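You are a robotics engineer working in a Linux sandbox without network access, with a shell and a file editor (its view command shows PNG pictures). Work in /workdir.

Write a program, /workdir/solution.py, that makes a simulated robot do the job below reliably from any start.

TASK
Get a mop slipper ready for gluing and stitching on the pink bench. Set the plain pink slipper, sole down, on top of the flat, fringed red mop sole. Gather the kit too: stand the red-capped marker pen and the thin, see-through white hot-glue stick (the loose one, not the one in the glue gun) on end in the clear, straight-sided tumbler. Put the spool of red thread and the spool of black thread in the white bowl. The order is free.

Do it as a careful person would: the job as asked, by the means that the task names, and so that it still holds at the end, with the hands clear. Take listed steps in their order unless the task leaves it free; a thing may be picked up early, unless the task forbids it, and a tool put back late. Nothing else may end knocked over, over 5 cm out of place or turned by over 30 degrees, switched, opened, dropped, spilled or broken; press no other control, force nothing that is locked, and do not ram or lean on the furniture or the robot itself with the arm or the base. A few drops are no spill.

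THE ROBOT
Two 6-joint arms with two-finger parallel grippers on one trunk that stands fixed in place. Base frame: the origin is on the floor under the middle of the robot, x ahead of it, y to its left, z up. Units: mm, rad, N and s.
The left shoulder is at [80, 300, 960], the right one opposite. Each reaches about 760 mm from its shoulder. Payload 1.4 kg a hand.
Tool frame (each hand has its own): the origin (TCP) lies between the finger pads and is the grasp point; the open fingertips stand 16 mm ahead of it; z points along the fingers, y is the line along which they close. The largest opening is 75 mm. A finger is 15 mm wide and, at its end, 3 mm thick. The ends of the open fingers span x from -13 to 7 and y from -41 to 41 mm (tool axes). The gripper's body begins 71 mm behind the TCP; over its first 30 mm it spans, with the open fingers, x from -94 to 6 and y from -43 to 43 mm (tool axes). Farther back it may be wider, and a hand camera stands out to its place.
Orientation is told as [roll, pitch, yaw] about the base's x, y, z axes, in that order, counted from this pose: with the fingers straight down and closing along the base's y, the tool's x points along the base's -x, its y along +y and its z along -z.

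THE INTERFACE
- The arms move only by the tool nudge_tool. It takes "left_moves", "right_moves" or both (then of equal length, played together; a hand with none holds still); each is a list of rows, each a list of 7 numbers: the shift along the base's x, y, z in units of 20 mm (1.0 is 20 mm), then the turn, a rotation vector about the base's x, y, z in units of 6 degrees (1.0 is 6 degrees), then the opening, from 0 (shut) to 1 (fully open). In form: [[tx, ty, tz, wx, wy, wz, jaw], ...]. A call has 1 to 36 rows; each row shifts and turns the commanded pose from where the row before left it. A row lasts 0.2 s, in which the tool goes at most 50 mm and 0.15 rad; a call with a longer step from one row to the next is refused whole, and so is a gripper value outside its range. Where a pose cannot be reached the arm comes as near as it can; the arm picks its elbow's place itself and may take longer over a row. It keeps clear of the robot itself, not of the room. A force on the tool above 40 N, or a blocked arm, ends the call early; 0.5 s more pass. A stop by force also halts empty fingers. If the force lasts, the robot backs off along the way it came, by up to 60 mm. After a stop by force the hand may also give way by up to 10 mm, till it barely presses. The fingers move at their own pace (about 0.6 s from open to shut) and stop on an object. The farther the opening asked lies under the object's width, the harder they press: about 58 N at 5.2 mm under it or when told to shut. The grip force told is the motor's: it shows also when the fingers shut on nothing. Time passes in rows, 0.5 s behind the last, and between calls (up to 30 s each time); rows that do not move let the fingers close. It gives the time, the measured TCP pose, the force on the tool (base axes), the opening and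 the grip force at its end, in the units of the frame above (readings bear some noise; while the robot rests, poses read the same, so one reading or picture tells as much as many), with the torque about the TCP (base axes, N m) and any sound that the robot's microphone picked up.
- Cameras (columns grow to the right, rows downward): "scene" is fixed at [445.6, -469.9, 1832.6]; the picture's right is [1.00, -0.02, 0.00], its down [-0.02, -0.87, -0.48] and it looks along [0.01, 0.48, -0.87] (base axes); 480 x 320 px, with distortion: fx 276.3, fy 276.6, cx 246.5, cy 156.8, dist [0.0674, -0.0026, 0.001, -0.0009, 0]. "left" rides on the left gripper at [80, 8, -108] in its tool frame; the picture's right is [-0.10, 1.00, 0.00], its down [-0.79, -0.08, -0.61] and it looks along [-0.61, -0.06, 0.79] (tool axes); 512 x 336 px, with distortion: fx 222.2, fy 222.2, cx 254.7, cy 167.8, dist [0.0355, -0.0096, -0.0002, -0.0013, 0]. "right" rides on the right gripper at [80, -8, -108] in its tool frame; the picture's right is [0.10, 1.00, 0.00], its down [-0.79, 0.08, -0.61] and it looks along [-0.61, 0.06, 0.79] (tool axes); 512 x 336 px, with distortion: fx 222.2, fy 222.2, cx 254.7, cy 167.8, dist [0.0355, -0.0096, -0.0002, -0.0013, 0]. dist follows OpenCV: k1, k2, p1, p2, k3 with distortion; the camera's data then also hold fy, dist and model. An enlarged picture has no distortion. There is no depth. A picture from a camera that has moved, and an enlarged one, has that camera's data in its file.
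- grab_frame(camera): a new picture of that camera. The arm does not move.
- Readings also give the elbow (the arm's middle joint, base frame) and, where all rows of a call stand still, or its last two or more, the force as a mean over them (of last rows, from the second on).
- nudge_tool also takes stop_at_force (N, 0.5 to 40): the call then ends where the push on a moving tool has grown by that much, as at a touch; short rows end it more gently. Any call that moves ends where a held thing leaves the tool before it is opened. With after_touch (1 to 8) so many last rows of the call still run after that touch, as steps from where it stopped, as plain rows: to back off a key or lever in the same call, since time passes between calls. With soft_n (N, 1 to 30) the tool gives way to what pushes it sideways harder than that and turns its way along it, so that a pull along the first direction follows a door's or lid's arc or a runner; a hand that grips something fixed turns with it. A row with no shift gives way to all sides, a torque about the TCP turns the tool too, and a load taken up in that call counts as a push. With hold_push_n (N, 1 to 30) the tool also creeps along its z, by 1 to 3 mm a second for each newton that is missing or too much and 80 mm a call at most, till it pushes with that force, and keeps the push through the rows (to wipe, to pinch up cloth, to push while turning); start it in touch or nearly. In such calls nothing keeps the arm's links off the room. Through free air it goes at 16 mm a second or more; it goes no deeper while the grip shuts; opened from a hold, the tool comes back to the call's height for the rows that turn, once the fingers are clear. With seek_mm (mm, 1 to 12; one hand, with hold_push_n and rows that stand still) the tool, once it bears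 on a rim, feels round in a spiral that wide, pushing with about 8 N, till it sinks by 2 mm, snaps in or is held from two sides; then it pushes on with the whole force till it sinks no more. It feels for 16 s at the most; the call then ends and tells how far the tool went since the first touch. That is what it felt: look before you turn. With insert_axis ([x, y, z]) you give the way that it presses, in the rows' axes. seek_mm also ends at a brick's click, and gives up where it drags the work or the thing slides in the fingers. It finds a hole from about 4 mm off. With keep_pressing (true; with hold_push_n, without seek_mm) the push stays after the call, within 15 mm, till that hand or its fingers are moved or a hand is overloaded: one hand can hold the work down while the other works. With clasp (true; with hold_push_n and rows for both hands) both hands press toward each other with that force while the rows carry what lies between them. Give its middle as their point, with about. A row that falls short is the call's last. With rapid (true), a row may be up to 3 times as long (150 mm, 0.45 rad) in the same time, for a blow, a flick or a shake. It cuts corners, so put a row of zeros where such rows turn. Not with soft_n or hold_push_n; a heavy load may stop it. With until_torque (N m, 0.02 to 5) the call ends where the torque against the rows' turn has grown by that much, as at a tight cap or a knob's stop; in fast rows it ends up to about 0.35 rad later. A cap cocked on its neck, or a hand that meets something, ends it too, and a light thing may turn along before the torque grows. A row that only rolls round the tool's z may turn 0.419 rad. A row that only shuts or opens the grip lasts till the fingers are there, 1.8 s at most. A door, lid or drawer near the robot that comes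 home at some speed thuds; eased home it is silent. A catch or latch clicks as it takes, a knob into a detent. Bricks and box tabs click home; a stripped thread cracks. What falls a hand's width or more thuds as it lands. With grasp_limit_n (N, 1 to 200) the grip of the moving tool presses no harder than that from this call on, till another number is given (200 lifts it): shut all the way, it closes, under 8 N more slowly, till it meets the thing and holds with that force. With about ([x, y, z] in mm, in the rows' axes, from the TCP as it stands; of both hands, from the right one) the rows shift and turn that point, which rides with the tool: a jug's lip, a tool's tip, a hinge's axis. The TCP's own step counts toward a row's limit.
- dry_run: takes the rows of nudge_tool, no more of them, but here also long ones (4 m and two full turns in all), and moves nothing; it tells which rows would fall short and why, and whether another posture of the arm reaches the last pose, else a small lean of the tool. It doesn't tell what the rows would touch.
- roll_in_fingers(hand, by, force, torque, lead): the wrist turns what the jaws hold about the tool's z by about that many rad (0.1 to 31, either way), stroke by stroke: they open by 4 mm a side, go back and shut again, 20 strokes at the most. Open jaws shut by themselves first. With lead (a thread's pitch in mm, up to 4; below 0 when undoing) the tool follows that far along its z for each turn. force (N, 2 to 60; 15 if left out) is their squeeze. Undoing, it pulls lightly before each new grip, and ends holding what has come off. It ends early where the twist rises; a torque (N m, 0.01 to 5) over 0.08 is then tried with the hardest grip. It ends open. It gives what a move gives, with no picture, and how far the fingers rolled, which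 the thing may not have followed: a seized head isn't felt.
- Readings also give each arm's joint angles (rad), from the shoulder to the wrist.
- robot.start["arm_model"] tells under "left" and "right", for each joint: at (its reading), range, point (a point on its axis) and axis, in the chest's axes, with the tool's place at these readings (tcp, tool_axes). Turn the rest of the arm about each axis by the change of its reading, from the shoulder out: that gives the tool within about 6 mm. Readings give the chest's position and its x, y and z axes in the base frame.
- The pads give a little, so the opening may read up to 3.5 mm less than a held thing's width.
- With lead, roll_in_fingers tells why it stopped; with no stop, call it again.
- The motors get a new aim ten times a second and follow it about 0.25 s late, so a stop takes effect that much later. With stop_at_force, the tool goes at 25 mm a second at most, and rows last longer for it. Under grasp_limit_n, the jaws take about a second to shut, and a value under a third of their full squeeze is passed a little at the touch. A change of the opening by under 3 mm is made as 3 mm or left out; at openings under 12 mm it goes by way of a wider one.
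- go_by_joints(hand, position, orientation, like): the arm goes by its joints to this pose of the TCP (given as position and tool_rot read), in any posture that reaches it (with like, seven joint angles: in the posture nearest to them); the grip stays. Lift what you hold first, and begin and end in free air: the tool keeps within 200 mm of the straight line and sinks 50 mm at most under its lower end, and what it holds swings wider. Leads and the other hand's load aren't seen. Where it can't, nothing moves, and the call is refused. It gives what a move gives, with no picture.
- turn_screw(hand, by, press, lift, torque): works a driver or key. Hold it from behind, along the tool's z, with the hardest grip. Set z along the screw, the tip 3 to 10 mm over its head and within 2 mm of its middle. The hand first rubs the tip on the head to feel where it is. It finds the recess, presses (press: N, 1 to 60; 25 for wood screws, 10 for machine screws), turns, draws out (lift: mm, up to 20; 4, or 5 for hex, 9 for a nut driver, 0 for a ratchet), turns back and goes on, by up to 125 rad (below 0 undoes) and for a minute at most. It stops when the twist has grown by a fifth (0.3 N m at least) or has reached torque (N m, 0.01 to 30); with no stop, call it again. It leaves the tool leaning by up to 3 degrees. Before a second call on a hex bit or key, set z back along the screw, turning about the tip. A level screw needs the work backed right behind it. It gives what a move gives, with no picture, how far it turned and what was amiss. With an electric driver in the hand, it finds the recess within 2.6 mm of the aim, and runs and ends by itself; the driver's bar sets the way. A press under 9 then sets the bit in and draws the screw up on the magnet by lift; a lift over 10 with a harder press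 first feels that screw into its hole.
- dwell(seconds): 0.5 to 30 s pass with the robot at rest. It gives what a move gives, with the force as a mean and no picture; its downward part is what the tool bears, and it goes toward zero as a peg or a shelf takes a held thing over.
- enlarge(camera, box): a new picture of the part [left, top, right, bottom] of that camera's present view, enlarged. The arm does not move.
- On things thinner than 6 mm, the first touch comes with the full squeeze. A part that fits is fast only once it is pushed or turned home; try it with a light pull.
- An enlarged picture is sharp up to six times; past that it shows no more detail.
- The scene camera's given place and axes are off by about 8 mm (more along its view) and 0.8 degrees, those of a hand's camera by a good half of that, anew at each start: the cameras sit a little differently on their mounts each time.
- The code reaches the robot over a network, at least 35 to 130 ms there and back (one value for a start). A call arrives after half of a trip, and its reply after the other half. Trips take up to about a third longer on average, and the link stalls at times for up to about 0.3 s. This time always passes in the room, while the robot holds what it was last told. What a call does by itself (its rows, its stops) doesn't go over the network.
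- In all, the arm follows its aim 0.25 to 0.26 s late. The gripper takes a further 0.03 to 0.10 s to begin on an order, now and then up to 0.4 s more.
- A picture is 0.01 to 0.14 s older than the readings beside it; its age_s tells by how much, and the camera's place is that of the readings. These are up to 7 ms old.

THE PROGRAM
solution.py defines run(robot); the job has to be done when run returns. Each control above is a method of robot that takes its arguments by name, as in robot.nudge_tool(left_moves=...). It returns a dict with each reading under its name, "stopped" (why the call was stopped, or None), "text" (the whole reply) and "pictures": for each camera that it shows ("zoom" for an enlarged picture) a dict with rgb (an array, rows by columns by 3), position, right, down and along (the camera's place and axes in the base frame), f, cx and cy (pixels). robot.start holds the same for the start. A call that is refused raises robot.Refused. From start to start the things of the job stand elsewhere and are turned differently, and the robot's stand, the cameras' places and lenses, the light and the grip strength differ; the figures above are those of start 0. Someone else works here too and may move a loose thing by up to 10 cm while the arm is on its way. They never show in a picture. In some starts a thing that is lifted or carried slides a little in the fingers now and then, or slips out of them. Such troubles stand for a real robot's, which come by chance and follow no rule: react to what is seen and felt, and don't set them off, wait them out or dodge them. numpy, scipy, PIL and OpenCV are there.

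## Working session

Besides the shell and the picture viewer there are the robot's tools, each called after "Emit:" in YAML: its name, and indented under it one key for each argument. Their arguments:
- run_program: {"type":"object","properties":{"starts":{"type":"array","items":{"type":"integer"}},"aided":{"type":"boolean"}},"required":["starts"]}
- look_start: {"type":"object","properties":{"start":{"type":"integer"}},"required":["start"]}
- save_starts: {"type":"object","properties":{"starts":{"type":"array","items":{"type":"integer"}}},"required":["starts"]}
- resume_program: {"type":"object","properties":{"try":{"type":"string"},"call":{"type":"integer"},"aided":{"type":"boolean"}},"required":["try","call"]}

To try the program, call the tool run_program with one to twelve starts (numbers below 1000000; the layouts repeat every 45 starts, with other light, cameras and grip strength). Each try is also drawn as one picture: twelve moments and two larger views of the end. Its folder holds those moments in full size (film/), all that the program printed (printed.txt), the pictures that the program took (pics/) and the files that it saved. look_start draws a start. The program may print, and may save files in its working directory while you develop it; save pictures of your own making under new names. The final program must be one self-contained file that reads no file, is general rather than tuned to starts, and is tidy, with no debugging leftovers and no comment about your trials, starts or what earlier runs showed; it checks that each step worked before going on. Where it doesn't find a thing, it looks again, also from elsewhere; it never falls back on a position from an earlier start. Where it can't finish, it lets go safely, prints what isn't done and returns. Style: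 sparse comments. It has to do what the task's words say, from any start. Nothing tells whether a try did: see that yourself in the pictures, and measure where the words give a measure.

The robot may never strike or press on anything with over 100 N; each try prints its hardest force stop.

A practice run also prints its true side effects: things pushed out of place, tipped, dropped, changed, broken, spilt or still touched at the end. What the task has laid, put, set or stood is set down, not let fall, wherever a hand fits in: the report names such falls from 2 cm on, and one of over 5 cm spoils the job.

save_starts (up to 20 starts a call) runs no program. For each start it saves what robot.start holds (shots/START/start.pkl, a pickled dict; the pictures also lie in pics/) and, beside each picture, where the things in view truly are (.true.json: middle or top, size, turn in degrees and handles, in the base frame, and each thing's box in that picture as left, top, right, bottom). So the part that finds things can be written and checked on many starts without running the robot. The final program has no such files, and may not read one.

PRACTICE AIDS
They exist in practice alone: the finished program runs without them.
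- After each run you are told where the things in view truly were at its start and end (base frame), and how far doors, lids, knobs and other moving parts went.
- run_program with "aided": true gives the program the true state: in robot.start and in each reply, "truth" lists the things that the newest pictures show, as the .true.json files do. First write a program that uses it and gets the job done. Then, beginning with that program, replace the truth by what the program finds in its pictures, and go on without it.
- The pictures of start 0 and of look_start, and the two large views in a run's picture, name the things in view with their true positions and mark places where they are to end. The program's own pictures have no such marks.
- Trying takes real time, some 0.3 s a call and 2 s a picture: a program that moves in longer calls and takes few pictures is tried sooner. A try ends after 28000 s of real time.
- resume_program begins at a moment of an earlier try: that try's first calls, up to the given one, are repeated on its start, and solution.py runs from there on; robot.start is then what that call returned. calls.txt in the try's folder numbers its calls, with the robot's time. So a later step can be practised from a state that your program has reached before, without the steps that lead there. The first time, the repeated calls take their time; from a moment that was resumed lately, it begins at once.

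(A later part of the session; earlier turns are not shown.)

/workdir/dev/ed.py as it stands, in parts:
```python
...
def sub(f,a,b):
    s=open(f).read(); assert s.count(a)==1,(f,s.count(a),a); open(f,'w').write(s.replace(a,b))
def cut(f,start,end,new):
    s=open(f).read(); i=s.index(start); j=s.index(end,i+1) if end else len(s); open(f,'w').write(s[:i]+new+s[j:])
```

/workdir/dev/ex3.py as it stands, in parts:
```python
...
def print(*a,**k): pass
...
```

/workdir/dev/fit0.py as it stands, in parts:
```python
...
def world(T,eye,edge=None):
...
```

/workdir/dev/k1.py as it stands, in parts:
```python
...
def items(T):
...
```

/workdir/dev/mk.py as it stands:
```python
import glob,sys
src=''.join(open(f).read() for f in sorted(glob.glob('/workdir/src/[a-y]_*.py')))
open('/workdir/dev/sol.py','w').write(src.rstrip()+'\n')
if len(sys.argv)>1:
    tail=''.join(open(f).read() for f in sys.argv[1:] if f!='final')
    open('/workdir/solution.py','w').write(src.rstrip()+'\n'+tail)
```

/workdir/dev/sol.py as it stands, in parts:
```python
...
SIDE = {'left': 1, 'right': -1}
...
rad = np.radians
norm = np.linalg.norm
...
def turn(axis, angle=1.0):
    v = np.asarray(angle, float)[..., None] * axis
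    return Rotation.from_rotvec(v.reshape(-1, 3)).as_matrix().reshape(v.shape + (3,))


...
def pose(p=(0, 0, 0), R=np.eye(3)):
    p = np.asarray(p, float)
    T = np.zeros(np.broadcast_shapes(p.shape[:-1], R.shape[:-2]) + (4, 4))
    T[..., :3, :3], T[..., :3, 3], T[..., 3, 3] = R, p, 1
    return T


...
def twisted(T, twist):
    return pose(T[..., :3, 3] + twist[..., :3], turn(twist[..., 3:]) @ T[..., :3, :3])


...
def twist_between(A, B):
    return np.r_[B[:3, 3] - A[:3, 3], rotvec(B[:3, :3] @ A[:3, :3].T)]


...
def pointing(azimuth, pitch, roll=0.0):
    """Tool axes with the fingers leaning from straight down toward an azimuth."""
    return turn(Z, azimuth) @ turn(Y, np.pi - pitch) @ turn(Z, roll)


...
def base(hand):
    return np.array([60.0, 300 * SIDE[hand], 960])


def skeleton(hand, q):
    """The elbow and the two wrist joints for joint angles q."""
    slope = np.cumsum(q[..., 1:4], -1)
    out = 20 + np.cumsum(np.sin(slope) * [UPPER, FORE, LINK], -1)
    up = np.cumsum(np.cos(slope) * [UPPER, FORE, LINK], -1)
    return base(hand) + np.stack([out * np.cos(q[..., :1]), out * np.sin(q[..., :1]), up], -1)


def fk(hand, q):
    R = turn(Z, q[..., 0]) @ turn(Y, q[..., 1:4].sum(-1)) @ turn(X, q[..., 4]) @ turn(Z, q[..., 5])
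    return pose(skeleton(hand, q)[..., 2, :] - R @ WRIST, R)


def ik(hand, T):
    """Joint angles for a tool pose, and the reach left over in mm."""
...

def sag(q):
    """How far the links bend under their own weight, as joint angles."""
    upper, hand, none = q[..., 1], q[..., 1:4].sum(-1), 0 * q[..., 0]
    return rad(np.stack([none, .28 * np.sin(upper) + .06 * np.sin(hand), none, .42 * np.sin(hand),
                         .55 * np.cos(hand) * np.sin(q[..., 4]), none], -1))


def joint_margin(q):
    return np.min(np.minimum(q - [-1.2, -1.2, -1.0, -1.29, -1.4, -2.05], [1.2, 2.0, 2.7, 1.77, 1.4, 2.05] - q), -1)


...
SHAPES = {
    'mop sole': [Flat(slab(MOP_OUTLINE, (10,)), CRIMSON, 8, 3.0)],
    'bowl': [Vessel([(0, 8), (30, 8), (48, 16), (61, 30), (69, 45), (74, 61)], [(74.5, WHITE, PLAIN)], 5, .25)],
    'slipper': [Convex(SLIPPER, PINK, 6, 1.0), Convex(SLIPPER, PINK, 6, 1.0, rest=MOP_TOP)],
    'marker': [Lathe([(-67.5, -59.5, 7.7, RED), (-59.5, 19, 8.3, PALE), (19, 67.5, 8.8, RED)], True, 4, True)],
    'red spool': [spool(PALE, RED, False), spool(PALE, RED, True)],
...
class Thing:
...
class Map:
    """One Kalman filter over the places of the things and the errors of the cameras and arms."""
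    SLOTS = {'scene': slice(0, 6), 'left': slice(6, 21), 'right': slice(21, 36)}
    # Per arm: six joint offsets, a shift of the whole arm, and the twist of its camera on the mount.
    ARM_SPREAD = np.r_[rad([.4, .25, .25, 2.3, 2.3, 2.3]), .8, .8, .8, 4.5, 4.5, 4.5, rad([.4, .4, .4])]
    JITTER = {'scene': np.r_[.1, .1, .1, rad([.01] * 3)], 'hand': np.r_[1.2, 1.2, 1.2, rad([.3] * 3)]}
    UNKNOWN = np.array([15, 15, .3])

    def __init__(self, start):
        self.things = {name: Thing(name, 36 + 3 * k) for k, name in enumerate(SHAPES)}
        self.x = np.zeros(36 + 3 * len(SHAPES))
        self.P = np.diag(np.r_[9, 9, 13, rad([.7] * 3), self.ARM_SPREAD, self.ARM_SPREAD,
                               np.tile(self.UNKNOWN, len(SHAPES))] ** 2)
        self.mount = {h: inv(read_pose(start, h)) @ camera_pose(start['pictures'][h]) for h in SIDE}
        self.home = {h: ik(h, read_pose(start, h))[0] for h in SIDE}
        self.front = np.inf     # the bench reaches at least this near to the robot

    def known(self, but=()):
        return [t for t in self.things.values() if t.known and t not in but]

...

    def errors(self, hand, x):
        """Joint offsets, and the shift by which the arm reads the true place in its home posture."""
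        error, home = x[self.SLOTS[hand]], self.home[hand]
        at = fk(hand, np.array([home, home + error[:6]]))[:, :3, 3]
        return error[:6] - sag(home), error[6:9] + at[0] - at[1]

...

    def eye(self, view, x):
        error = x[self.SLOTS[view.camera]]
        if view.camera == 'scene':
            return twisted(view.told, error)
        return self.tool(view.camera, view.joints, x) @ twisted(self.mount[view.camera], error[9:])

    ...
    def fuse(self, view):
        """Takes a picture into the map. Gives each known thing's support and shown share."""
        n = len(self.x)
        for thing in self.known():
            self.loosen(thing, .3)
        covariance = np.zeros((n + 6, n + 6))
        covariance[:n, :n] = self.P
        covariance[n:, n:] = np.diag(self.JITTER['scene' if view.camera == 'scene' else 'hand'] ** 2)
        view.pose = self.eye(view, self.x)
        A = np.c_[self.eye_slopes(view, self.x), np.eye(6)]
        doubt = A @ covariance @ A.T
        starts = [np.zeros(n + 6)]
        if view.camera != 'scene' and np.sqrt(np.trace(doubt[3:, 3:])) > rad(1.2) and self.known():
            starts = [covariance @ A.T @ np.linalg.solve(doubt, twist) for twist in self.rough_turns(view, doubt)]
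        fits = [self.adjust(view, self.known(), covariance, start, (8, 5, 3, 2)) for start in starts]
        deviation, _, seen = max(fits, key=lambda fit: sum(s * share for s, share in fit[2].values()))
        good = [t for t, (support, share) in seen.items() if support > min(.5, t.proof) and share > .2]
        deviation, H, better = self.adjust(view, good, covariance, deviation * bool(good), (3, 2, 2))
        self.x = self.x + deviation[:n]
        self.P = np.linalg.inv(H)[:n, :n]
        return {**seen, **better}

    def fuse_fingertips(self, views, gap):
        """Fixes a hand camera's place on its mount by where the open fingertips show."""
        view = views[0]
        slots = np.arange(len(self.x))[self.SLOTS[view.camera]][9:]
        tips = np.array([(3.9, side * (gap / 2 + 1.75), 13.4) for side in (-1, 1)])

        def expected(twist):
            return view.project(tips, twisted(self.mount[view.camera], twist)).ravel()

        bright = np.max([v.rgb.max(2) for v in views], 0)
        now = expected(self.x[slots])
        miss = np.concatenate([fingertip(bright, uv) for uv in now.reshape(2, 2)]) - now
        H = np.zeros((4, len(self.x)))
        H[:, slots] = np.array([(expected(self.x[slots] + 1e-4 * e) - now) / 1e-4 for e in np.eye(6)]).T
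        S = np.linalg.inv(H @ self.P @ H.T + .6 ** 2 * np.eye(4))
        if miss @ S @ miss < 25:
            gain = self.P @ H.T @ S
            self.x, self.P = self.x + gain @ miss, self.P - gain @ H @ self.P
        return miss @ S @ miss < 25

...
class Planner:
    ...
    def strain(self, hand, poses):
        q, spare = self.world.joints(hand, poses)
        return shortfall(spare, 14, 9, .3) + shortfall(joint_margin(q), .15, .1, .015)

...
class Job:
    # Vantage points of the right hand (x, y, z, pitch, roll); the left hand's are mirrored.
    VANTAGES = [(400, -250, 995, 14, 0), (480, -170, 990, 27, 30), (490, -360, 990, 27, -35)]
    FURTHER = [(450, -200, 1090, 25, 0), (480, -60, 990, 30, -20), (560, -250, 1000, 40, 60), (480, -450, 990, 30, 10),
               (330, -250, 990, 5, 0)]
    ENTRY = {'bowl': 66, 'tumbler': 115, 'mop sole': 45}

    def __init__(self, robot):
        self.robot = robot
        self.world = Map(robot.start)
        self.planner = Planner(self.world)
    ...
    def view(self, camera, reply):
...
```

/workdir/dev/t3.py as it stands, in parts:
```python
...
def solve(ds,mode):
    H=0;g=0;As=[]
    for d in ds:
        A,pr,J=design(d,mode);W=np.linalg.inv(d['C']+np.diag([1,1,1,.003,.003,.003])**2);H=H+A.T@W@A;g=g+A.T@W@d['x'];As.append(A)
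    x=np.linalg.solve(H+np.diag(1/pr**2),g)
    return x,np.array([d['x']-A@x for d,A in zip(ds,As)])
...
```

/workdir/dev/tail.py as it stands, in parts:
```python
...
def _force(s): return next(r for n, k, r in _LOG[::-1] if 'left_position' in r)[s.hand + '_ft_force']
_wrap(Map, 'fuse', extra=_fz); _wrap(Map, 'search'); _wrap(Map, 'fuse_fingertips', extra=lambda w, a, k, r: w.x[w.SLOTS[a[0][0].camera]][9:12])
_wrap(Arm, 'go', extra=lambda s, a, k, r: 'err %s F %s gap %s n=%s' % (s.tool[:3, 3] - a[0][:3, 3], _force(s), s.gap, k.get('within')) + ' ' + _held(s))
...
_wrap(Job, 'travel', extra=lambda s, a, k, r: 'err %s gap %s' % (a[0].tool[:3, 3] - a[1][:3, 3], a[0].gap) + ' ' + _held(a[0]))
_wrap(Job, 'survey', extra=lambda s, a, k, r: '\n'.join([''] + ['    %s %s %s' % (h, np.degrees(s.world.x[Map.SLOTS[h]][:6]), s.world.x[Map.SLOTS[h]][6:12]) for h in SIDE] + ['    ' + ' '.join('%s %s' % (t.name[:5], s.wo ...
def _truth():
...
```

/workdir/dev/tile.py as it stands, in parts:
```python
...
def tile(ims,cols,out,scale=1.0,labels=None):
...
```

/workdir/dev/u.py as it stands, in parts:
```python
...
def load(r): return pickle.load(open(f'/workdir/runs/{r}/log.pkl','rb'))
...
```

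```bash
cd /workdir/dev; cat k13.py; echo ------; cat k17.py; echo -----; cat k7.py; echo ----; cat q1.py; echo ----; cat s.py; cat n.sh; ls
```

```text
from k12 import *
def ajac(h,q):
    sk=skeleton(h,q);T=fk(h,q);F=turn(Z,q[:,0]);y=F[:,:,1];n=len(q)
    R4=F@turn(Y,q[:,1:4].sum(1))
    ax=np.stack([np.tile(Z,(n,1)),y,y,y,R4[:,:,0],T[:,:3,2]],1)
    pt=np.stack([np.tile(base(h),(n,1)),base(h)+20*F[:,:,0],sk[:,0],sk[:,1],sk[:,2],sk[:,2]],1)
    return np.swapaxes(np.concatenate([np.cross(ax,T[:,None,:3,3]-pt),ax],2),1,2)
def mk2(N=1,at_true=False,total=False,wsag=False):
    def m(h,q,e,home,g):
        lam,rho,lim=np.exp(g[:3])
        sg=sag(q)-sag(home)
        at=fk(h,np.array([home,home+e[:6]]))[:,:3,3]
        c=at[0]-at[1]
        cur=fk(h,q)[:,:3,3]-fk(h,q+e[:6])[:,:3,3]
        c=turn(Z,g[3]*(q[:,0]-home[0]))@c*(1+g[5])+g[4]*(cur-c)
        q0=q+e[:6]*at_true; goal=shifted(fk(h,q0),c); w=np.r_[1,1,1,rho,rho,rho]; dq=0*q
        for _ in range(N):
            J=ajac(h,q0+dq)*w[:,None]
            d=(np.swapaxes(J,1,2)@np.linalg.solve(J@np.swapaxes(J,1,2)+lam**2*np.eye(6),(tw(fk(h,q0+dq),goal)*w)[...,None]))[...,0]
            if not total: d=d*np.minimum(1,lim/np.maximum(norm(d,axis=1),1e-9))[:,None]
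            dq=dq+d
        if total: dq=dq*np.minimum(1,lim/np.maximum(norm(dq,axis=1),1e-9))[:,None]
        return shifted(fk(h,q+e[:6]+dq+sg),e[6:9])
    return m
if __name__=='__main__':
  for o in(dict(),dict(at_true=True),dict(N=2),dict(N=3,total=True),dict(N=2,at_true=True)):
    c,g,sd,E,RS=globalfit(mk2(**o),np.r_[np.log([10,1000,.19/(1 if o.get('total') else o.get('N',1))]),0,0,0],[.5,.5,.5,.5,.5,.3],S,keys=K,iters=10);print(o,c,np.exp(g[:3]),g[3:],sd[3:])
    print([round(float(np.sqrt((RS[k]**2).sum(1).mean())),1) for k in K],flush=True)
------
from k13 import *
def sg(q,a):
    upper, fore, hand, none = q[..., 1], q[...,1]+q[...,2], q[..., 1:4].sum(-1), 0 * q[..., 0]
    return rad(np.stack([none, a[0]*np.sin(upper)+a[1]*np.sin(fore)+a[2]*np.sin(hand), a[3]*np.sin(fore)+a[4]*np.sin(hand), a[5]*np.sin(hand), a[6]*np.cos(hand)*np.sin(q[..., 4]), a[7]*np.sin(hand)*np.sin(q[...,5])], -1))
def mk5(kind,at_reading=False):
  def m(h,q,e,home,g):
    lam,rho,lim=np.exp(g[:3])
    o=e[:6]
    at=fk(h,np.array([home,home+o]))[:,:3,3]
    c=at[0]-at[1]+e[6:9]
    x=np.r_[e[15:]+rad(g[3:6])*[SIDE[h],1,1],0,0,0]
    w=np.r_[1,1,1,rho,rho,rho]
    J=ajac(h,q if at_reading else q+o+x)*w[:,None]
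    d=(np.swapaxes(J,1,2)@np.linalg.solve(J@np.swapaxes(J,1,2)+lam**2*np.eye(6),np.r_[c,0,0,0][:,None]*np.ones((len(q),1,1))))[...,0]-x
    size=np.abs(d).max(1) if kind=='max' else norm(d,axis=1)
    d=d*np.minimum(1,lim/np.maximum(size,1e-9))[:,None]
    return fk(h,q+o+x+d+sg(q,g[6:])-sg(home,g[6:]))
  return m
S5=np.r_[rad([.4,.25,.25,3,2.,2.6]),1.,1.,1.,4.5,4.5,4.5,rad([.4]*3),rad([1.3,1,1])]
if __name__=='__main__':
  for kind,ar in (('norm',False),('max',False),('norm',True)):
    c,g,sd,E,RS=globalfit(mk5(kind,ar),np.r_[np.log([13,740,.18]),0,0,0,.28,0,.06,0,0,.42,.55,0],[.5,.5,.5,1,1,1]+[.4]*8,S5,iters=8);print(kind,ar,c,np.exp(g[:3]),g[3:6],sd[3:6],'\n',g[6:],sd[6:])
    print('  rms',np.sqrt(np.mean([e**2 for e in E.values()],0))*np.r_[[57.3]*6,[1]*6,[57.3]*6]); print('  mean',np.mean([e for e in E.values()],0)*np.r_[[57.3]*6,[1]*6,[57.3]*6])
    print('  ',[(k[0][2:3]+k[0][9:]+k[1][0],round(float(np.sqrt((RS[k]**2).sum(1).mean())),1)) for k in D if np.sqrt((RS[k]**2).sum(1).mean())>2],flush=True)
-----
from k6 import *
for key,(v,mount,home) in D.items():
    for x in v: x['W']=whiten(x)
def globalfit(m,g0,gs,spread=Map.ARM_SPREAD,iters=7,keys=None):
    keys=keys or list(D); g=np.array(g0,float); gs=np.array(gs,float); n=len(spread); E={k:np.zeros(n) for k in keys}
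    for it in range(iters):
        S=np.eye(len(g)); b=-(g-g0)/gs; store={}; cost=0; RS={}
        for k in keys:
            v,mount,home=D[k];h=k[1]
            q=np.array([x['q'] for x in v]);T=np.array([x['true'] for x in v]);Wh=np.array([x['W'] for x in v])
            def res(e,g):
                e2=e*spread
                return np.einsum('nij,nj->ni',Wh,tw(m(h,q,e2,home,g)@twisted(mount,e2[9:15]),T)).ravel()
            e=E[k]; r=res(e,g)
            Je=np.array([(res(e+1e-4*x,g)-r)/1e-4 for x in np.eye(n)]).T
            Jg=np.array([(res(e,g+1e-4*x*gs)-r)/1e-4 for x in np.eye(len(g))]).reshape(len(g),len(r)).T
            w=1/np.sqrt(1+(r/2)**2) if it else np.full(len(r),.5)
            cost+=(8*(np.sqrt(1+(r/2)**2)-1)).sum()+e@e; RS[k]=r.reshape(-1,6)
            A=Je.T@(Je*w[:,None])+np.eye(n);B=Je.T@(Jg*w[:,None]);be=-Je.T@(w*r)-e
            Ai=np.linalg.inv(A);S+=Jg.T@(Jg*w[:,None])-B.T@Ai@B;b+=-Jg.T@(w*r)-B.T@Ai@be;store[k]=(Ai,B,be)
        dg=np.linalg.solve(S,b);g=g+dg*gs
        for k,(Ai,B,be) in store.items(): E[k]=E[k]+Ai@(be-B@dg)
    return cost,g,np.sqrt(np.diag(np.linalg.inv(S)))*gs,{k:e*spread for k,e in E.items()},RS
KN=rad([10,20,30,45,60,80,105])
def mN(h,q,e,home,g):
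    at=fk(h,np.array([home,home+e[:6]]))[:,:3,3];c=at[0]-at[1]
    u=unit(skeleton(h,q)[:,1]-base(h));cu=u@c
    f=np.interp(q[:,2],KN,np.r_[g[:5],0,g[5]]);f2=np.interp(q[:,2],KN,np.r_[g[6:11],0,g[11]]);f0=np.interp(q[:,2],KN,np.r_[g[12:17],0,g[17]])
    return shifted(fk(h,q+e[:6]-sag(home)+sag(q)),e[6:9]+c+u*(f*cu+f2*cu**2/20+f0)[:,None])
if __name__=='__main__':
    c,g,s,E,RS=globalfit(lambda h,q,e,home,g:mA(h,q,e,home),[0],[1]);print('A',c)
    c,g,s,E,RS=globalfit(mN,np.zeros(18),np.r_[np.ones(12),np.full(6,5)]);print(c);print(g.reshape(3,6));print(s.reshape(3,6))
    for lam,rho in ((30,1000),(20,3000),(40,3000)):
        f=mF(lam,rho);print(lam,rho,globalfit(lambda h,q,e,home,g:f(h,q,e,home),[0],[1])[0])
----
from u import *
from layouts import things
from multiprocessing import Pool
class FR:
    def __init__(s,d): s.start=d
def setup(s):
    d=pickle.load(open(f'/workdir/shots/{s}/start.pkl','rb'));m=Map(d);tr=truths(things(s))
    tr['red spool'],tr['black spool']=tr['spool0'],tr['spool1']
    for n,t in m.things.items(): m.put(t,SHAPES[n][0],on_bench(*tr[n]),1)
    return m,Planner(m),{h:Arm(FR(d),h,m) for h in SIDE}
def desc(h,m,T):
    q=m.joints(h,T)[0];return 'p%dr%d'%(np.degrees(np.arccos(-T[2,2])),np.degrees(q[5]))
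def sim(s,move=None):
    cv2.setNumThreads(1)
    m,pl,arms=setup(s);o='%2d'%s;t0=time.time()
    if move: move(m)
    todo=[m.things[n] for n in GOALS]
    for _ in range(9):
        if not todo: break
        c=pl.choose(arms.values(),todo)
        if not c: break
        arm,t,means=c;h=arm.hand;n=t.name;t.tries+=1;aside=means=='aside'
        if means=='draw':
            g=pl.drawing(arm,t);o+=' | DRAW %s %s %.0f %s %s tip%s'%(n[:2],h,g.cost,desc(h,m,g.pose),g.haul[:2].round(),(apply(g.pose,16*Z)[0]-m.place(t)[:3,3]).round());m.x[t.slot][:2]+=g.haul[:2];continue
        g=pl.taking(arm,t,aside);grip=inv(g.pose)@m.place(t);p=pl.setting(h,t,grip,aside);T=p.pose@grip
        if g.cost>=8 or aside: o+=' | %s%s%s %.0f+%.0f %s>%s'%('ASIDE '*aside,n[:2],'L'*(h=='left' and n!='slipper'),g.cost-p.cost,p.cost,desc(h,m,g.pose),desc(h,m,p.pose))
        else: o+=' '+n[0]+'L'*(h=='left' and n!='slipper')
        if aside or n=='slipper': m.put(t,SHAPES[n][-1] if not aside else t.shape,T,1)
        else: t.known=False;t.stowed=shifted(T,-m.place(m.things[GOALS[n]])[:3,3])
        if not aside: todo.remove(t)
    return o+(' FAIL %s'%[t.name for t in todo] if todo else '')+' %.0fs'%(time.time()-t0)
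if __name__=='__main__':
    for o in Pool(2).imap(sim,list(map(int,sys.argv[1:])) or range(45)): print(o,flush=True)
----
"""verdict per run: python3 dev/s.py PREFIX"""
import sys,glob,pickle,re,numpy as np
def verdict(d):
    L=pickle.load(open(d+'/log.pkl','rb')); N=open(d+'/notes.txt').read()
    out=[];bad=[]
    T=L[-1][2].get('truth') or []
    g=lambda n:[t for t in T if t['name']==n]
    xy=lambda a,b:np.hypot(*(np.array(a['centre'])-b['centre'])[:2])
    if T:
        try:
            s,m=g('right-foot plain slipper')[0],g('mop sole')[0]
            dy=(s['yaw']-m['yaw']+180)%360-180
            out.append('sl %2.0f/%4.0f/%d'%(xy(s,m),dy,s['tilt']))
            if xy(s,m)>25 or min(abs(dy),180-abs(dy))>15 or s['tilt']>8 or not 812<s['foot_top_z'][0]<820: bad.append('slipper')
        except IndexError: bad.append('slipper?')
        b=g('white bowl')
        for s in g('thread spool'):
            out.append('sp %2.0f/%2d'%(xy(s,b[0]),s['tilt']))
            if xy(s,b[0])>60 or s['foot_top_z'][0]>850: bad.append('spool')
        if len(g('thread spool'))<2: bad.append('spool?')
        t=g('tumbler')
        for n in('marker pen','glue stick'):
            if (not g(n) or not t): (out if n=='glue stick' and 'glue' not in open(d+'/printed.txt').read() else bad).append(n[:2]+'?');continue
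            s=g(n)[0]; out.append('%s %2.0f/%d/%.0f'%(n[:2],xy(s,t[0]),s['tilt'],s['foot_top_z'][0]-800))
            if xy(s,t[0])>30 or s['tilt']<45 or s['foot_top_z'][0]>830 or t[0]['tilt']>5: bad.append(n)
    sb=re.findall(r'SETBACK in \w+ (.*)',N)
    pr=open(d+'/printed.txt').read().strip().replace('\n','; ')
    return '%-14s %s | %s | t%.0f %s %s %s %s'%(d.split('/')[-1],'OK ' if T and not bad else 'BAD '+','.join(bad) if T else '?',' '.join(out),L[-1][2].get('t',0) or next(r['t'] for n,k,r in L[::-1] if 't' in r),re.findall(r'cpu \d+',N)[-1],'CRASH' if 'Traceback' in N else '',[x[:40] for x in sb] or '',pr[:90])
if __name__=='__main__':
    for p in sys.argv[1:]:
        for d in sorted(glob.glob('/workdir/runs/%s_*'%p),key=lambda d:int(d.split('start')[-1])):
            try: print(verdict(d))
            except FileNotFoundError: print(d,'no log')
#!/bin/bash
# n.sh RUN from-pattern count
awk -v p="$2" -v n="${3:-20}" 'f==0 && $0~p {f=1} f&&c++<n' /workdir/runs/$1/notes.txt | sed -e 's/  */ /g; s/\[ /[/g; s/ \]/]/g; s/\.0\b//g; s/ n=None//; s/ -> *$//' | cut -c1-${4:-200}
a.png
b.png
c1.py
c2.py
c3.py
c4.py
c5.npy
c5.py
c6.py
cal
chk.py
core0.py
ed.py
ex1.py
ex2.py
ex3.py
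ex4.py
exp_cal.py
exp_grasp.py
exp_sag.py
fit0.py
fused.pkl
g1.py
g2.py
g3.py
h1.py
hand.pkl
hand2.pkl
k1.py
k10.py
k11.py
k12.py
k13.py
k14.py
k15.py
k16.py
k17.py
k1a.txt
k2.py
k3.py
k4.py
k5.py
k6.py
k7.py
k8.py
k9.py
l2.py
lay.png
lay2.png
layouts.py
m0.png
m18.png
m27.png
m36.png
m9.png
mk.py
mont.py
n.sh
p1.py
p2.py
p3.py
p4.py
p5.py
q1.py
q2.py
rp.py
rp2.py
s.py
scenecal.pkl
scenecal2.pkl
sol.py
t1.py
t2.py
t3.py
t4.py
t5.py
t6.py
t7.py
tail.py
tile.py
tips.py
u.py
v.py
v1.py
v2.py
v3.py
v4.py
views.pkl
vis0.py
w1.py
w2.py
w3.py
w4.py
w5.py
w6.py
w7.py
```

```bash
cd /workdir/dev; cp -r ../src ../src_bak2; cat ed.py; cat rp.py; cat rp2.py; cat > e1.py <<'EOF'
from ed import *
cut(A,'def sag(q):','def joint_margin','''def jacobian(hand, q):
    """The TCP's motion and the tool's turn (rows) for each joint (columns)."""
    joints, T, F = skeleton(hand, q), fk(hand, q), turn(Z, q[..., 0])
    across = F[..., 1]
    axes = np.stack([F[..., 2], across, across, across, (F @ turn(Y, q[..., 1:4].sum(-1)))[..., 0], T[..., :3, 2]], -2)
    pivots = np.concatenate([base(hand) + np.array([[0], [20]]) * F[..., None, :, 0], joints, joints[..., 2:, :]], -2)
    return np.swapaxes(np.concatenate([np.cross(axes, T[..., None, :3, 3] - pivots), axes], -1), -1, -2)


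def sag(q):
    """How far the links bend under their own weight, as joint angles."""
    upper, fore, hand = np.moveaxis(np.sin(np.cumsum(q[..., 1:4], -1)), -1, 0)
    return rad(np.stack([0 * hand, .27 * upper + .24 * fore + .12 * hand, .07 * fore, .23 * hand,
                         .28 * np.cos(q[..., 1:4].sum(-1)) * np.sin(q[..., 4]), -.12 * hand * np.sin(q[..., 5])], -1))


''')
cut(C,"    SLOTS = {'scene'","    JITTER","""    SLOTS = {'scene': slice(0, 6), 'left': slice(6, 24), 'right': slice(24, 42)}
    # Per arm: six joint offsets, three more that show only at full stretch, a shift, and the camera's twist on its mount.
    ARM_SPREAD = np.r_[rad([.4, .2, .15, 3, 2, 2.6, 1.3, .7, .7]), 1, 1, 1, 4.5, 4.5, 4.5, rad([.4, .4, .4])]
""")
sub(C,"Thing(name, 36 + 3 * k)","Thing(name, 42 + 3 * k)")
sub(C,"""        self.x = np.zeros(36 + 3 * len(SHAPES))
""","""        self.x = np.zeros(42 + 3 * len(SHAPES))
        for hand, side in SIDE.items():
            self.x[self.SLOTS[hand]][6:9] = rad([.7 * side, 1.0, -.2])
""")
cut(C,"    def errors(self, hand, x):","    def eye(self",'''    def offsets(self, hand, q, x):
        """The true joint angles less their readings q. The TCP's error is evened out as far as the posture allows."""
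        error, home = x[self.SLOTS[hand]], self.home[hand]
        fixed, hidden = error[:6], np.r_[error[6:9], 0, 0, 0]
        at = fk(hand, np.array([home, home + fixed]))[:, :3, 3]
        J = jacobian(hand, q + fixed + hidden) * np.repeat([1, 750], 3)[:, None]
        Jt = np.swapaxes(J, -1, -2)
        evened = np.linalg.solve(Jt @ J + 160 * np.eye(6), Jt[..., :3] @ (at[0] - at[1] + error[9:12])[:, None])[..., 0]
        evened = (evened - hidden) * .17 / np.maximum(norm(evened - hidden, axis=-1, keepdims=True), .17)
        return fixed + hidden + evened + sag(q) - sag(home)

    def tool(self, hand, q, x=None):
        """Where the fingers truly are when the joints read q."""
        return fk(hand, q + self.offsets(hand, q, self.x if x is None else x))

    def joints(self, hand, T, rounds=4):
        """The readings at which the fingers truly are at T, and the reach left over in mm."""
        true, spare = ik(hand, T)
        q = true - self.x[self.SLOTS[hand]][:6]
        for _ in range(rounds):
            q = true - self.offsets(hand, bent(q, .12), self.x)
        return bent(q, .03), np.minimum(spare, 64 * q[..., 2] * np.abs(q[..., 2]))

''')
sub(C,"twisted(self.mount[view.camera], error[9:])","twisted(self.mount[view.camera], error[12:])")
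sub(C,"[self.SLOTS[view.camera]][9:]","[self.SLOTS[view.camera]][12:]")
sub(A,"def joint_margin(q):",'''def bent(q, least):
    """Nearly the same pose, with the elbow bent by at least an angle."""
    return q + np.maximum(least - q[..., 2:3], 0) * [0, -.49, 1, -.51, 0, 0]


def joint_margin(q):''')
sub(D,"q, spare = self.world.joints(hand, poses)","q, spare = self.world.joints(hand, poses, 1)")
sub(J,"(490, -360, 990, 27, -35)]","(490, -360, 990, 27, -35), (515, -250, 995, 14, 0)]")
sub(C,"""        if view.camera != 'scene' and np.sqrt(np.trace(doubt[3:, 3:])) > rad(1.2) and self.known():""",
"""        if view.camera != 'scene' and np.sqrt(np.diag(doubt) @ np.repeat([1, 400 ** 2], 3)) > 10 and self.known():""")
sub('/workdir/dev/tail.py',"w.x[w.SLOTS[a[0][0].camera]][9:12]","w.x[w.SLOTS[a[0][0].camera]][12:15]")
sub('/workdir/dev/tail.py',"np.degrees(s.world.x[Map.SLOTS[h]][:6]), s.world.x[Map.SLOTS[h]][6:12]","np.degrees(s.world.x[Map.SLOTS[h]][:9]), s.world.x[Map.SLOTS[h]][9:15]")
EOF
python3 e1.py; python3 mk.py; cat > t8.py <<'EOF'
from u import *
d=pickle.load(open('/workdir/shots/0/start.pkl','rb'));m=Map(d)
rng=np.random.default_rng(0)
q=np.array([.1,1.0,.6,.9,.3,-.4])
Jn=np.array([twist_between(fk('left',q),fk('left',q+1e-6*e))/1e-6 for e in np.eye(6)]).T
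print(np.abs(Jn-jacobian('left',q)).max())
for w in (0,7,-7):
  m.x[m.SLOTS['right']][3]=rad(w)
  for r in (600,680,700,710,715,718,720):
    T=pose((60+r,-300,830),pointing(0,rad(55)))
    o=[]
    for n in (1,2,4,8):
        q,sp=m.joints('right',T,n);o.append('%.2f/%.1f'%(norm(m.tool('right',q)[:3,3]-T[:3,3]),sp))
    print(w,r,'%.1f'%ik('right',T)[1],np.degrees(q).round(1),o)
t=time.time();m.joints('right',np.tile(T,(80000,1,1)),1);print(time.time()-t)
EOF
python3 t8.py
```

```text
import re
A,B,C,D,J=['/workdir/src/'+f for f in('a_geom.py','b_shapes.py','c_vision.py','d_arm.py','e_job.py')]
def sub(f,a,b):
    s=open(f).read(); assert s.count(a)==1,(f,s.count(a),a); open(f,'w').write(s.replace(a,b))
def cut(f,start,end,new):
    s=open(f).read(); i=s.index(start); j=s.index(end,i+1) if end else len(s); open(f,'w').write(s[:i]+new+s[j:])
"""replays the pictures of a run through the current map; things are seeded from the run's own map"""
from u import *
TN={'slipper':'right-foot plain slipper','bowl':'white bowl','marker':'marker pen','red spool':'thread spool','black spool':'thread spool'}
def true_of(T,name,near):
    c=[t for t in T if t['name']==TN.get(name,name)]
    return min(c,key=lambda t:norm(np.array(t['centre'][:2])-near[:2])) if c else None
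class R:
    def __init__(s,L): s.start=L[0][2]
def replay(run,upto=28,cb=None):
    L=load(run); V=pickle.load(open(f'/workdir/runs/{run}/views.pkl','rb'))
    job=Job(R(L)); W=job.world; pend={'left':[],'right':[],'scene':[]}
    for n,(k,x) in V[0][9].items(): W.put(W.things[n],SHAPES[n][k],x,8)
    for i,(n,k,r) in enumerate(L[1:upto],1):
        if n=='nudge_tool':
            a=job.arms['left' if 'left_moves' in k else 'right']
            a.reading=ik(a.hand,read_pose(r,a.hand))[0]; a.q=np.clip(a.q,a.reading-a.PLAY,a.reading+a.PLAY); a.gap=r[a.hand+'_finger_gap']
        elif r.get('pictures'):
            v=job.view(k['camera'],r); c=k['camera']
            if n=='grab_frame' and c=='scene': continue
            if i<28:
                pend[c].append(v)
                if c=='scene': W.fuse(v)
                elif len(pend[c])==3:
                    W.fuse_fingertips(pend[c],75.1)
                    for w in pend[c]: W.fuse(w)
            elif cb: cb(job,i,v,r)
    return job,L
if __name__=='__main__':
    E=[]
    for run in sys.argv[1:]:
        job,L=replay(run); W=job.world; T=L[0][2]['truth']
        e={t.name:W.x[t.slot][:2]-true_of(T,t.name,W.x[t.slot])['centre'][:2] for t in W.known()}
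        np.set_printoptions(precision=1)
        print(run[4:],' '.join('%s%s'%(n[:2],v) for n,v in e.items()).replace('  ',' '),'|',*[np.degrees(W.x[W.SLOTS[h]][:6]) for h in SIDE])
        E.append(np.r_[[np.degrees(W.x[W.SLOTS[h]][:6]) for h in SIDE]])
    np.set_printoptions(precision=2); E=np.vstack(E); print(E.mean(0),E.std(0))
from rp import *
import rp
from multiprocessing import Pool
def one(run):
    cv2.setNumThreads(1)
    L=load(run); V=pickle.load(open(f'/workdir/runs/{run}/views.pkl','rb'))
    job,_=replay(run); W=job.world; x0=W.x.copy()
    job=Job(R(L)); W=job.world; W.x[:36]=x0[:36]*1
    Map.loosen0=getattr(Map,'loosen0',Map.loosen)
    views={'left':[],'right':[]}; allv=[]
    for i,(n,k,r) in enumerate(L[1:],1):
        if n=='nudge_tool':
            a=job.arms['left' if 'left_moves' in k else 'right']
            a.reading=ik(a.hand,read_pose(r,a.hand))[0]; a.q=np.clip(a.q,a.reading-a.PLAY,a.reading+a.PLAY); a.gap=r[a.hand+'_finger_gap']
        elif r.get('pictures') and k['camera']!='scene':
            c=k['camera']; v=job.view(c,r)
            if i<28: views[c].append(v)
            if job.arms[c].gap<30 or (c=='left' and job.arms[c].gap<70): continue
            T=r['truth']
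            for t in W.things.values():
                t.known=False
                if t.name not in V[0][9] or t.name in('mop sole','glue stick'): continue
                kx,x=V[0][9][t.name]; tr=true_of(T,t.name,x)
                if tr is None or tr['foot_top_z'][0]>801 or norm(np.array(tr['centre'][:2])-x[:2])>25: continue
                yaw=x[2]
                if t.name in('slipper','marker'): yaw=rad(tr['yaw']); yaw+=np.pi*(np.cos(yaw-x[2])<0)
                W.put(t,SHAPES[t.name][0],(*tr['centre'][:2],yaw),.4 if t.name!='slipper' else 1.5)
            W.fuse(v)
    out=[]
    for h in SIDE:
        s=np.arange(len(W.x))[W.SLOTS[h]]; M=twisted(W.mount[h],W.x[s[9:]]); v=views[h][0]
        tips=np.array([(5.3,side*(75.1/2+1.75),14.5) for side in(-1,1)])
        now=v.project(tips,M); bright=np.max([w.rgb.max(2) for w in views[h]],0)
        miss=np.array([fingertip(bright,uv) for uv in now])-now
        out.append((h,miss.ravel(),W.x[s[9:12]],x0[s[9:12]],np.sqrt(np.diag(W.P))[s[9:12]],np.degrees(W.x[s[:6]]),W.x[s[6:9]]))
    return out
if __name__=='__main__':
    np.set_printoptions(precision=1); A=[]
    for run,o in zip(sys.argv[1:],Pool(2).map(one,sys.argv[1:])):
        for a in o: print(run[4:],*a); A.append(np.r_[a[1],a[2]-a[3],a[2],a[5],a[6]])
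    np.set_printoptions(precision=2); A=np.array(A); print(np.median(A[::2],0),np.median(A[1::2],0),A.std(0),sep='\n')
0.0003012284045098568
0 600 106.2 [ 0.  47.4 74.8  2.5  0.  -0. ] ['0.01/106.2', '0.00/106.2', '0.00/106.2', '0.00/106.2']
0 680 26.5 [ 0.  66.7 36.9 21.   0.  -0. ] ['0.01/26.5', '0.00/26.5', '0.00/26.5', '0.00/26.5']
0 700 6.6 [ 0.  75.9 18.4 30.3  0.  -0. ] ['0.01/6.6', '0.00/6.6', '0.00/6.6', '0.00/6.6']
0 710 -3.3 [ 0.  84.1  1.7 38.7  0.  -0. ] ['3.41/-3.3', '3.41/-3.3', '3.41/-3.3', '3.41/-3.3']
0 715 -8.3 [ 0.  84.2  1.7 38.7  0.  -0. ] ['8.39/-8.3', '8.39/-8.3', '8.39/-8.3', '8.39/-8.3']
0 718 -11.3 [ 0.  84.2  1.7 38.7  0.  -0. ] ['11.38/-11.3', '11.38/-11.3', '11.38/-11.3', '11.38/-11.3']
0 720 -13.3 [ 0.  84.2  1.7 38.6  0.  -0. ] ['13.38/-13.3', '13.37/-13.3', '13.37/-13.3', '13.37/-13.3']
7 600 106.2 [ 0.1 41.9 83.2 -7.5 -0.  -0. ] ['1.10/106.2', '0.08/106.2', '0.00/106.2', '0.00/106.2']
7 680 26.5 [ 0.3 61.6 45.2 10.4  0.  -0. ] ['0.75/26.5', '0.02/26.5', '0.00/26.5', '0.00/26.5']
7 700 6.6 [ 0.5 70.9 26.6 19.5  0.   0. ] ['0.69/6.6', '0.01/6.6', '0.00/6.6', '0.00/6.6']
7 710 -3.3 [ 0.6 80.   8.2 28.7  0.   0. ] ['3.37/-3.3', '3.35/-3.3', '3.35/-3.3', '3.35/-3.3']
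7 715 -8.3 [ 0.6 80.   8.2 28.6  0.   0. ] ['8.35/-8.3', '8.33/-8.3', '8.33/-8.3', '8.33/-8.3']
7 718 -11.3 [ 0.6 80.1  8.2 28.6  0.   0. ] ['11.34/-11.3', '11.32/-11.3', '11.32/-11.3', '11.32/-11.3']
7 720 -13.3 [ 0.6 80.1  8.2 28.6  0.   0. ] ['13.34/-13.3', '13.31/-13.3', '13.31/-13.3', '13.31/-13.3']
-7 600 106.2 [ 0.2 51.2 67.3 12.9  0.   0. ] ['1.32/88.4', '0.05/88.3', '0.00/88.3', '0.00/88.3']
-7 680 26.5 [ 0.5 70.  29.2 31.8  0.  -0. ] ['1.28/16.7', '0.02/16.7', '0.00/16.7', '0.00/16.7']
-7 700 6.6 [ 0.6 79.  10.7 41.2  0.  -0. ] ['1.04/2.2', '0.01/2.2', '0.00/2.2', '0.00/2.2']
-7 710 -3.3 [ 0.6 83.5  1.7 45.7  0.  -0. ] ['6.45/-3.3', '6.39/-3.3', '6.39/-3.3', '6.39/-3.3']
-7 715 -8.3 [ 0.6 83.5  1.7 45.6  0.  -0. ] ['10.79/-8.3', '10.75/-8.3', '10.75/-8.3', '10.75/-8.3']
-7 718 -11.3 [ 0.6 83.5  1.7 45.6  0.  -0. ] ['13.60/-11.3', '13.57/-11.3', '13.57/-11.3', '13.57/-11.3']
-7 720 -13.3 [ 0.6 83.5  1.7 45.6  0.  -0. ] ['15.52/-13.3', '15.49/-13.3', '15.49/-13.3', '15.49/-13.3']
0.26763296127319336
```

```bash
cd /workdir/dev; python3 mk.py tail.py; python3 -c "import ast;ast.parse(open('/workdir/solution.py').read())"; python3 q1.py 16 18 34 25
```

```text
16 s b g | DRAW re right 6 p72r66 [-16. -48.] tip[ 0.  0. 40.] | re 5+3 p59r-19>p33r0 m 17s
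18 s b g m | DRAW re right 35 p72r92 [-30. -40.] tip[-6. -3. 40.] | DRAW re right 1 p66r88 [-47. -18.] tip[ 7.  3. 40.] r 17s
34 s b g | re 7+3 p59r-15>p44r0 m 12s
25 s r b g m 11s
```

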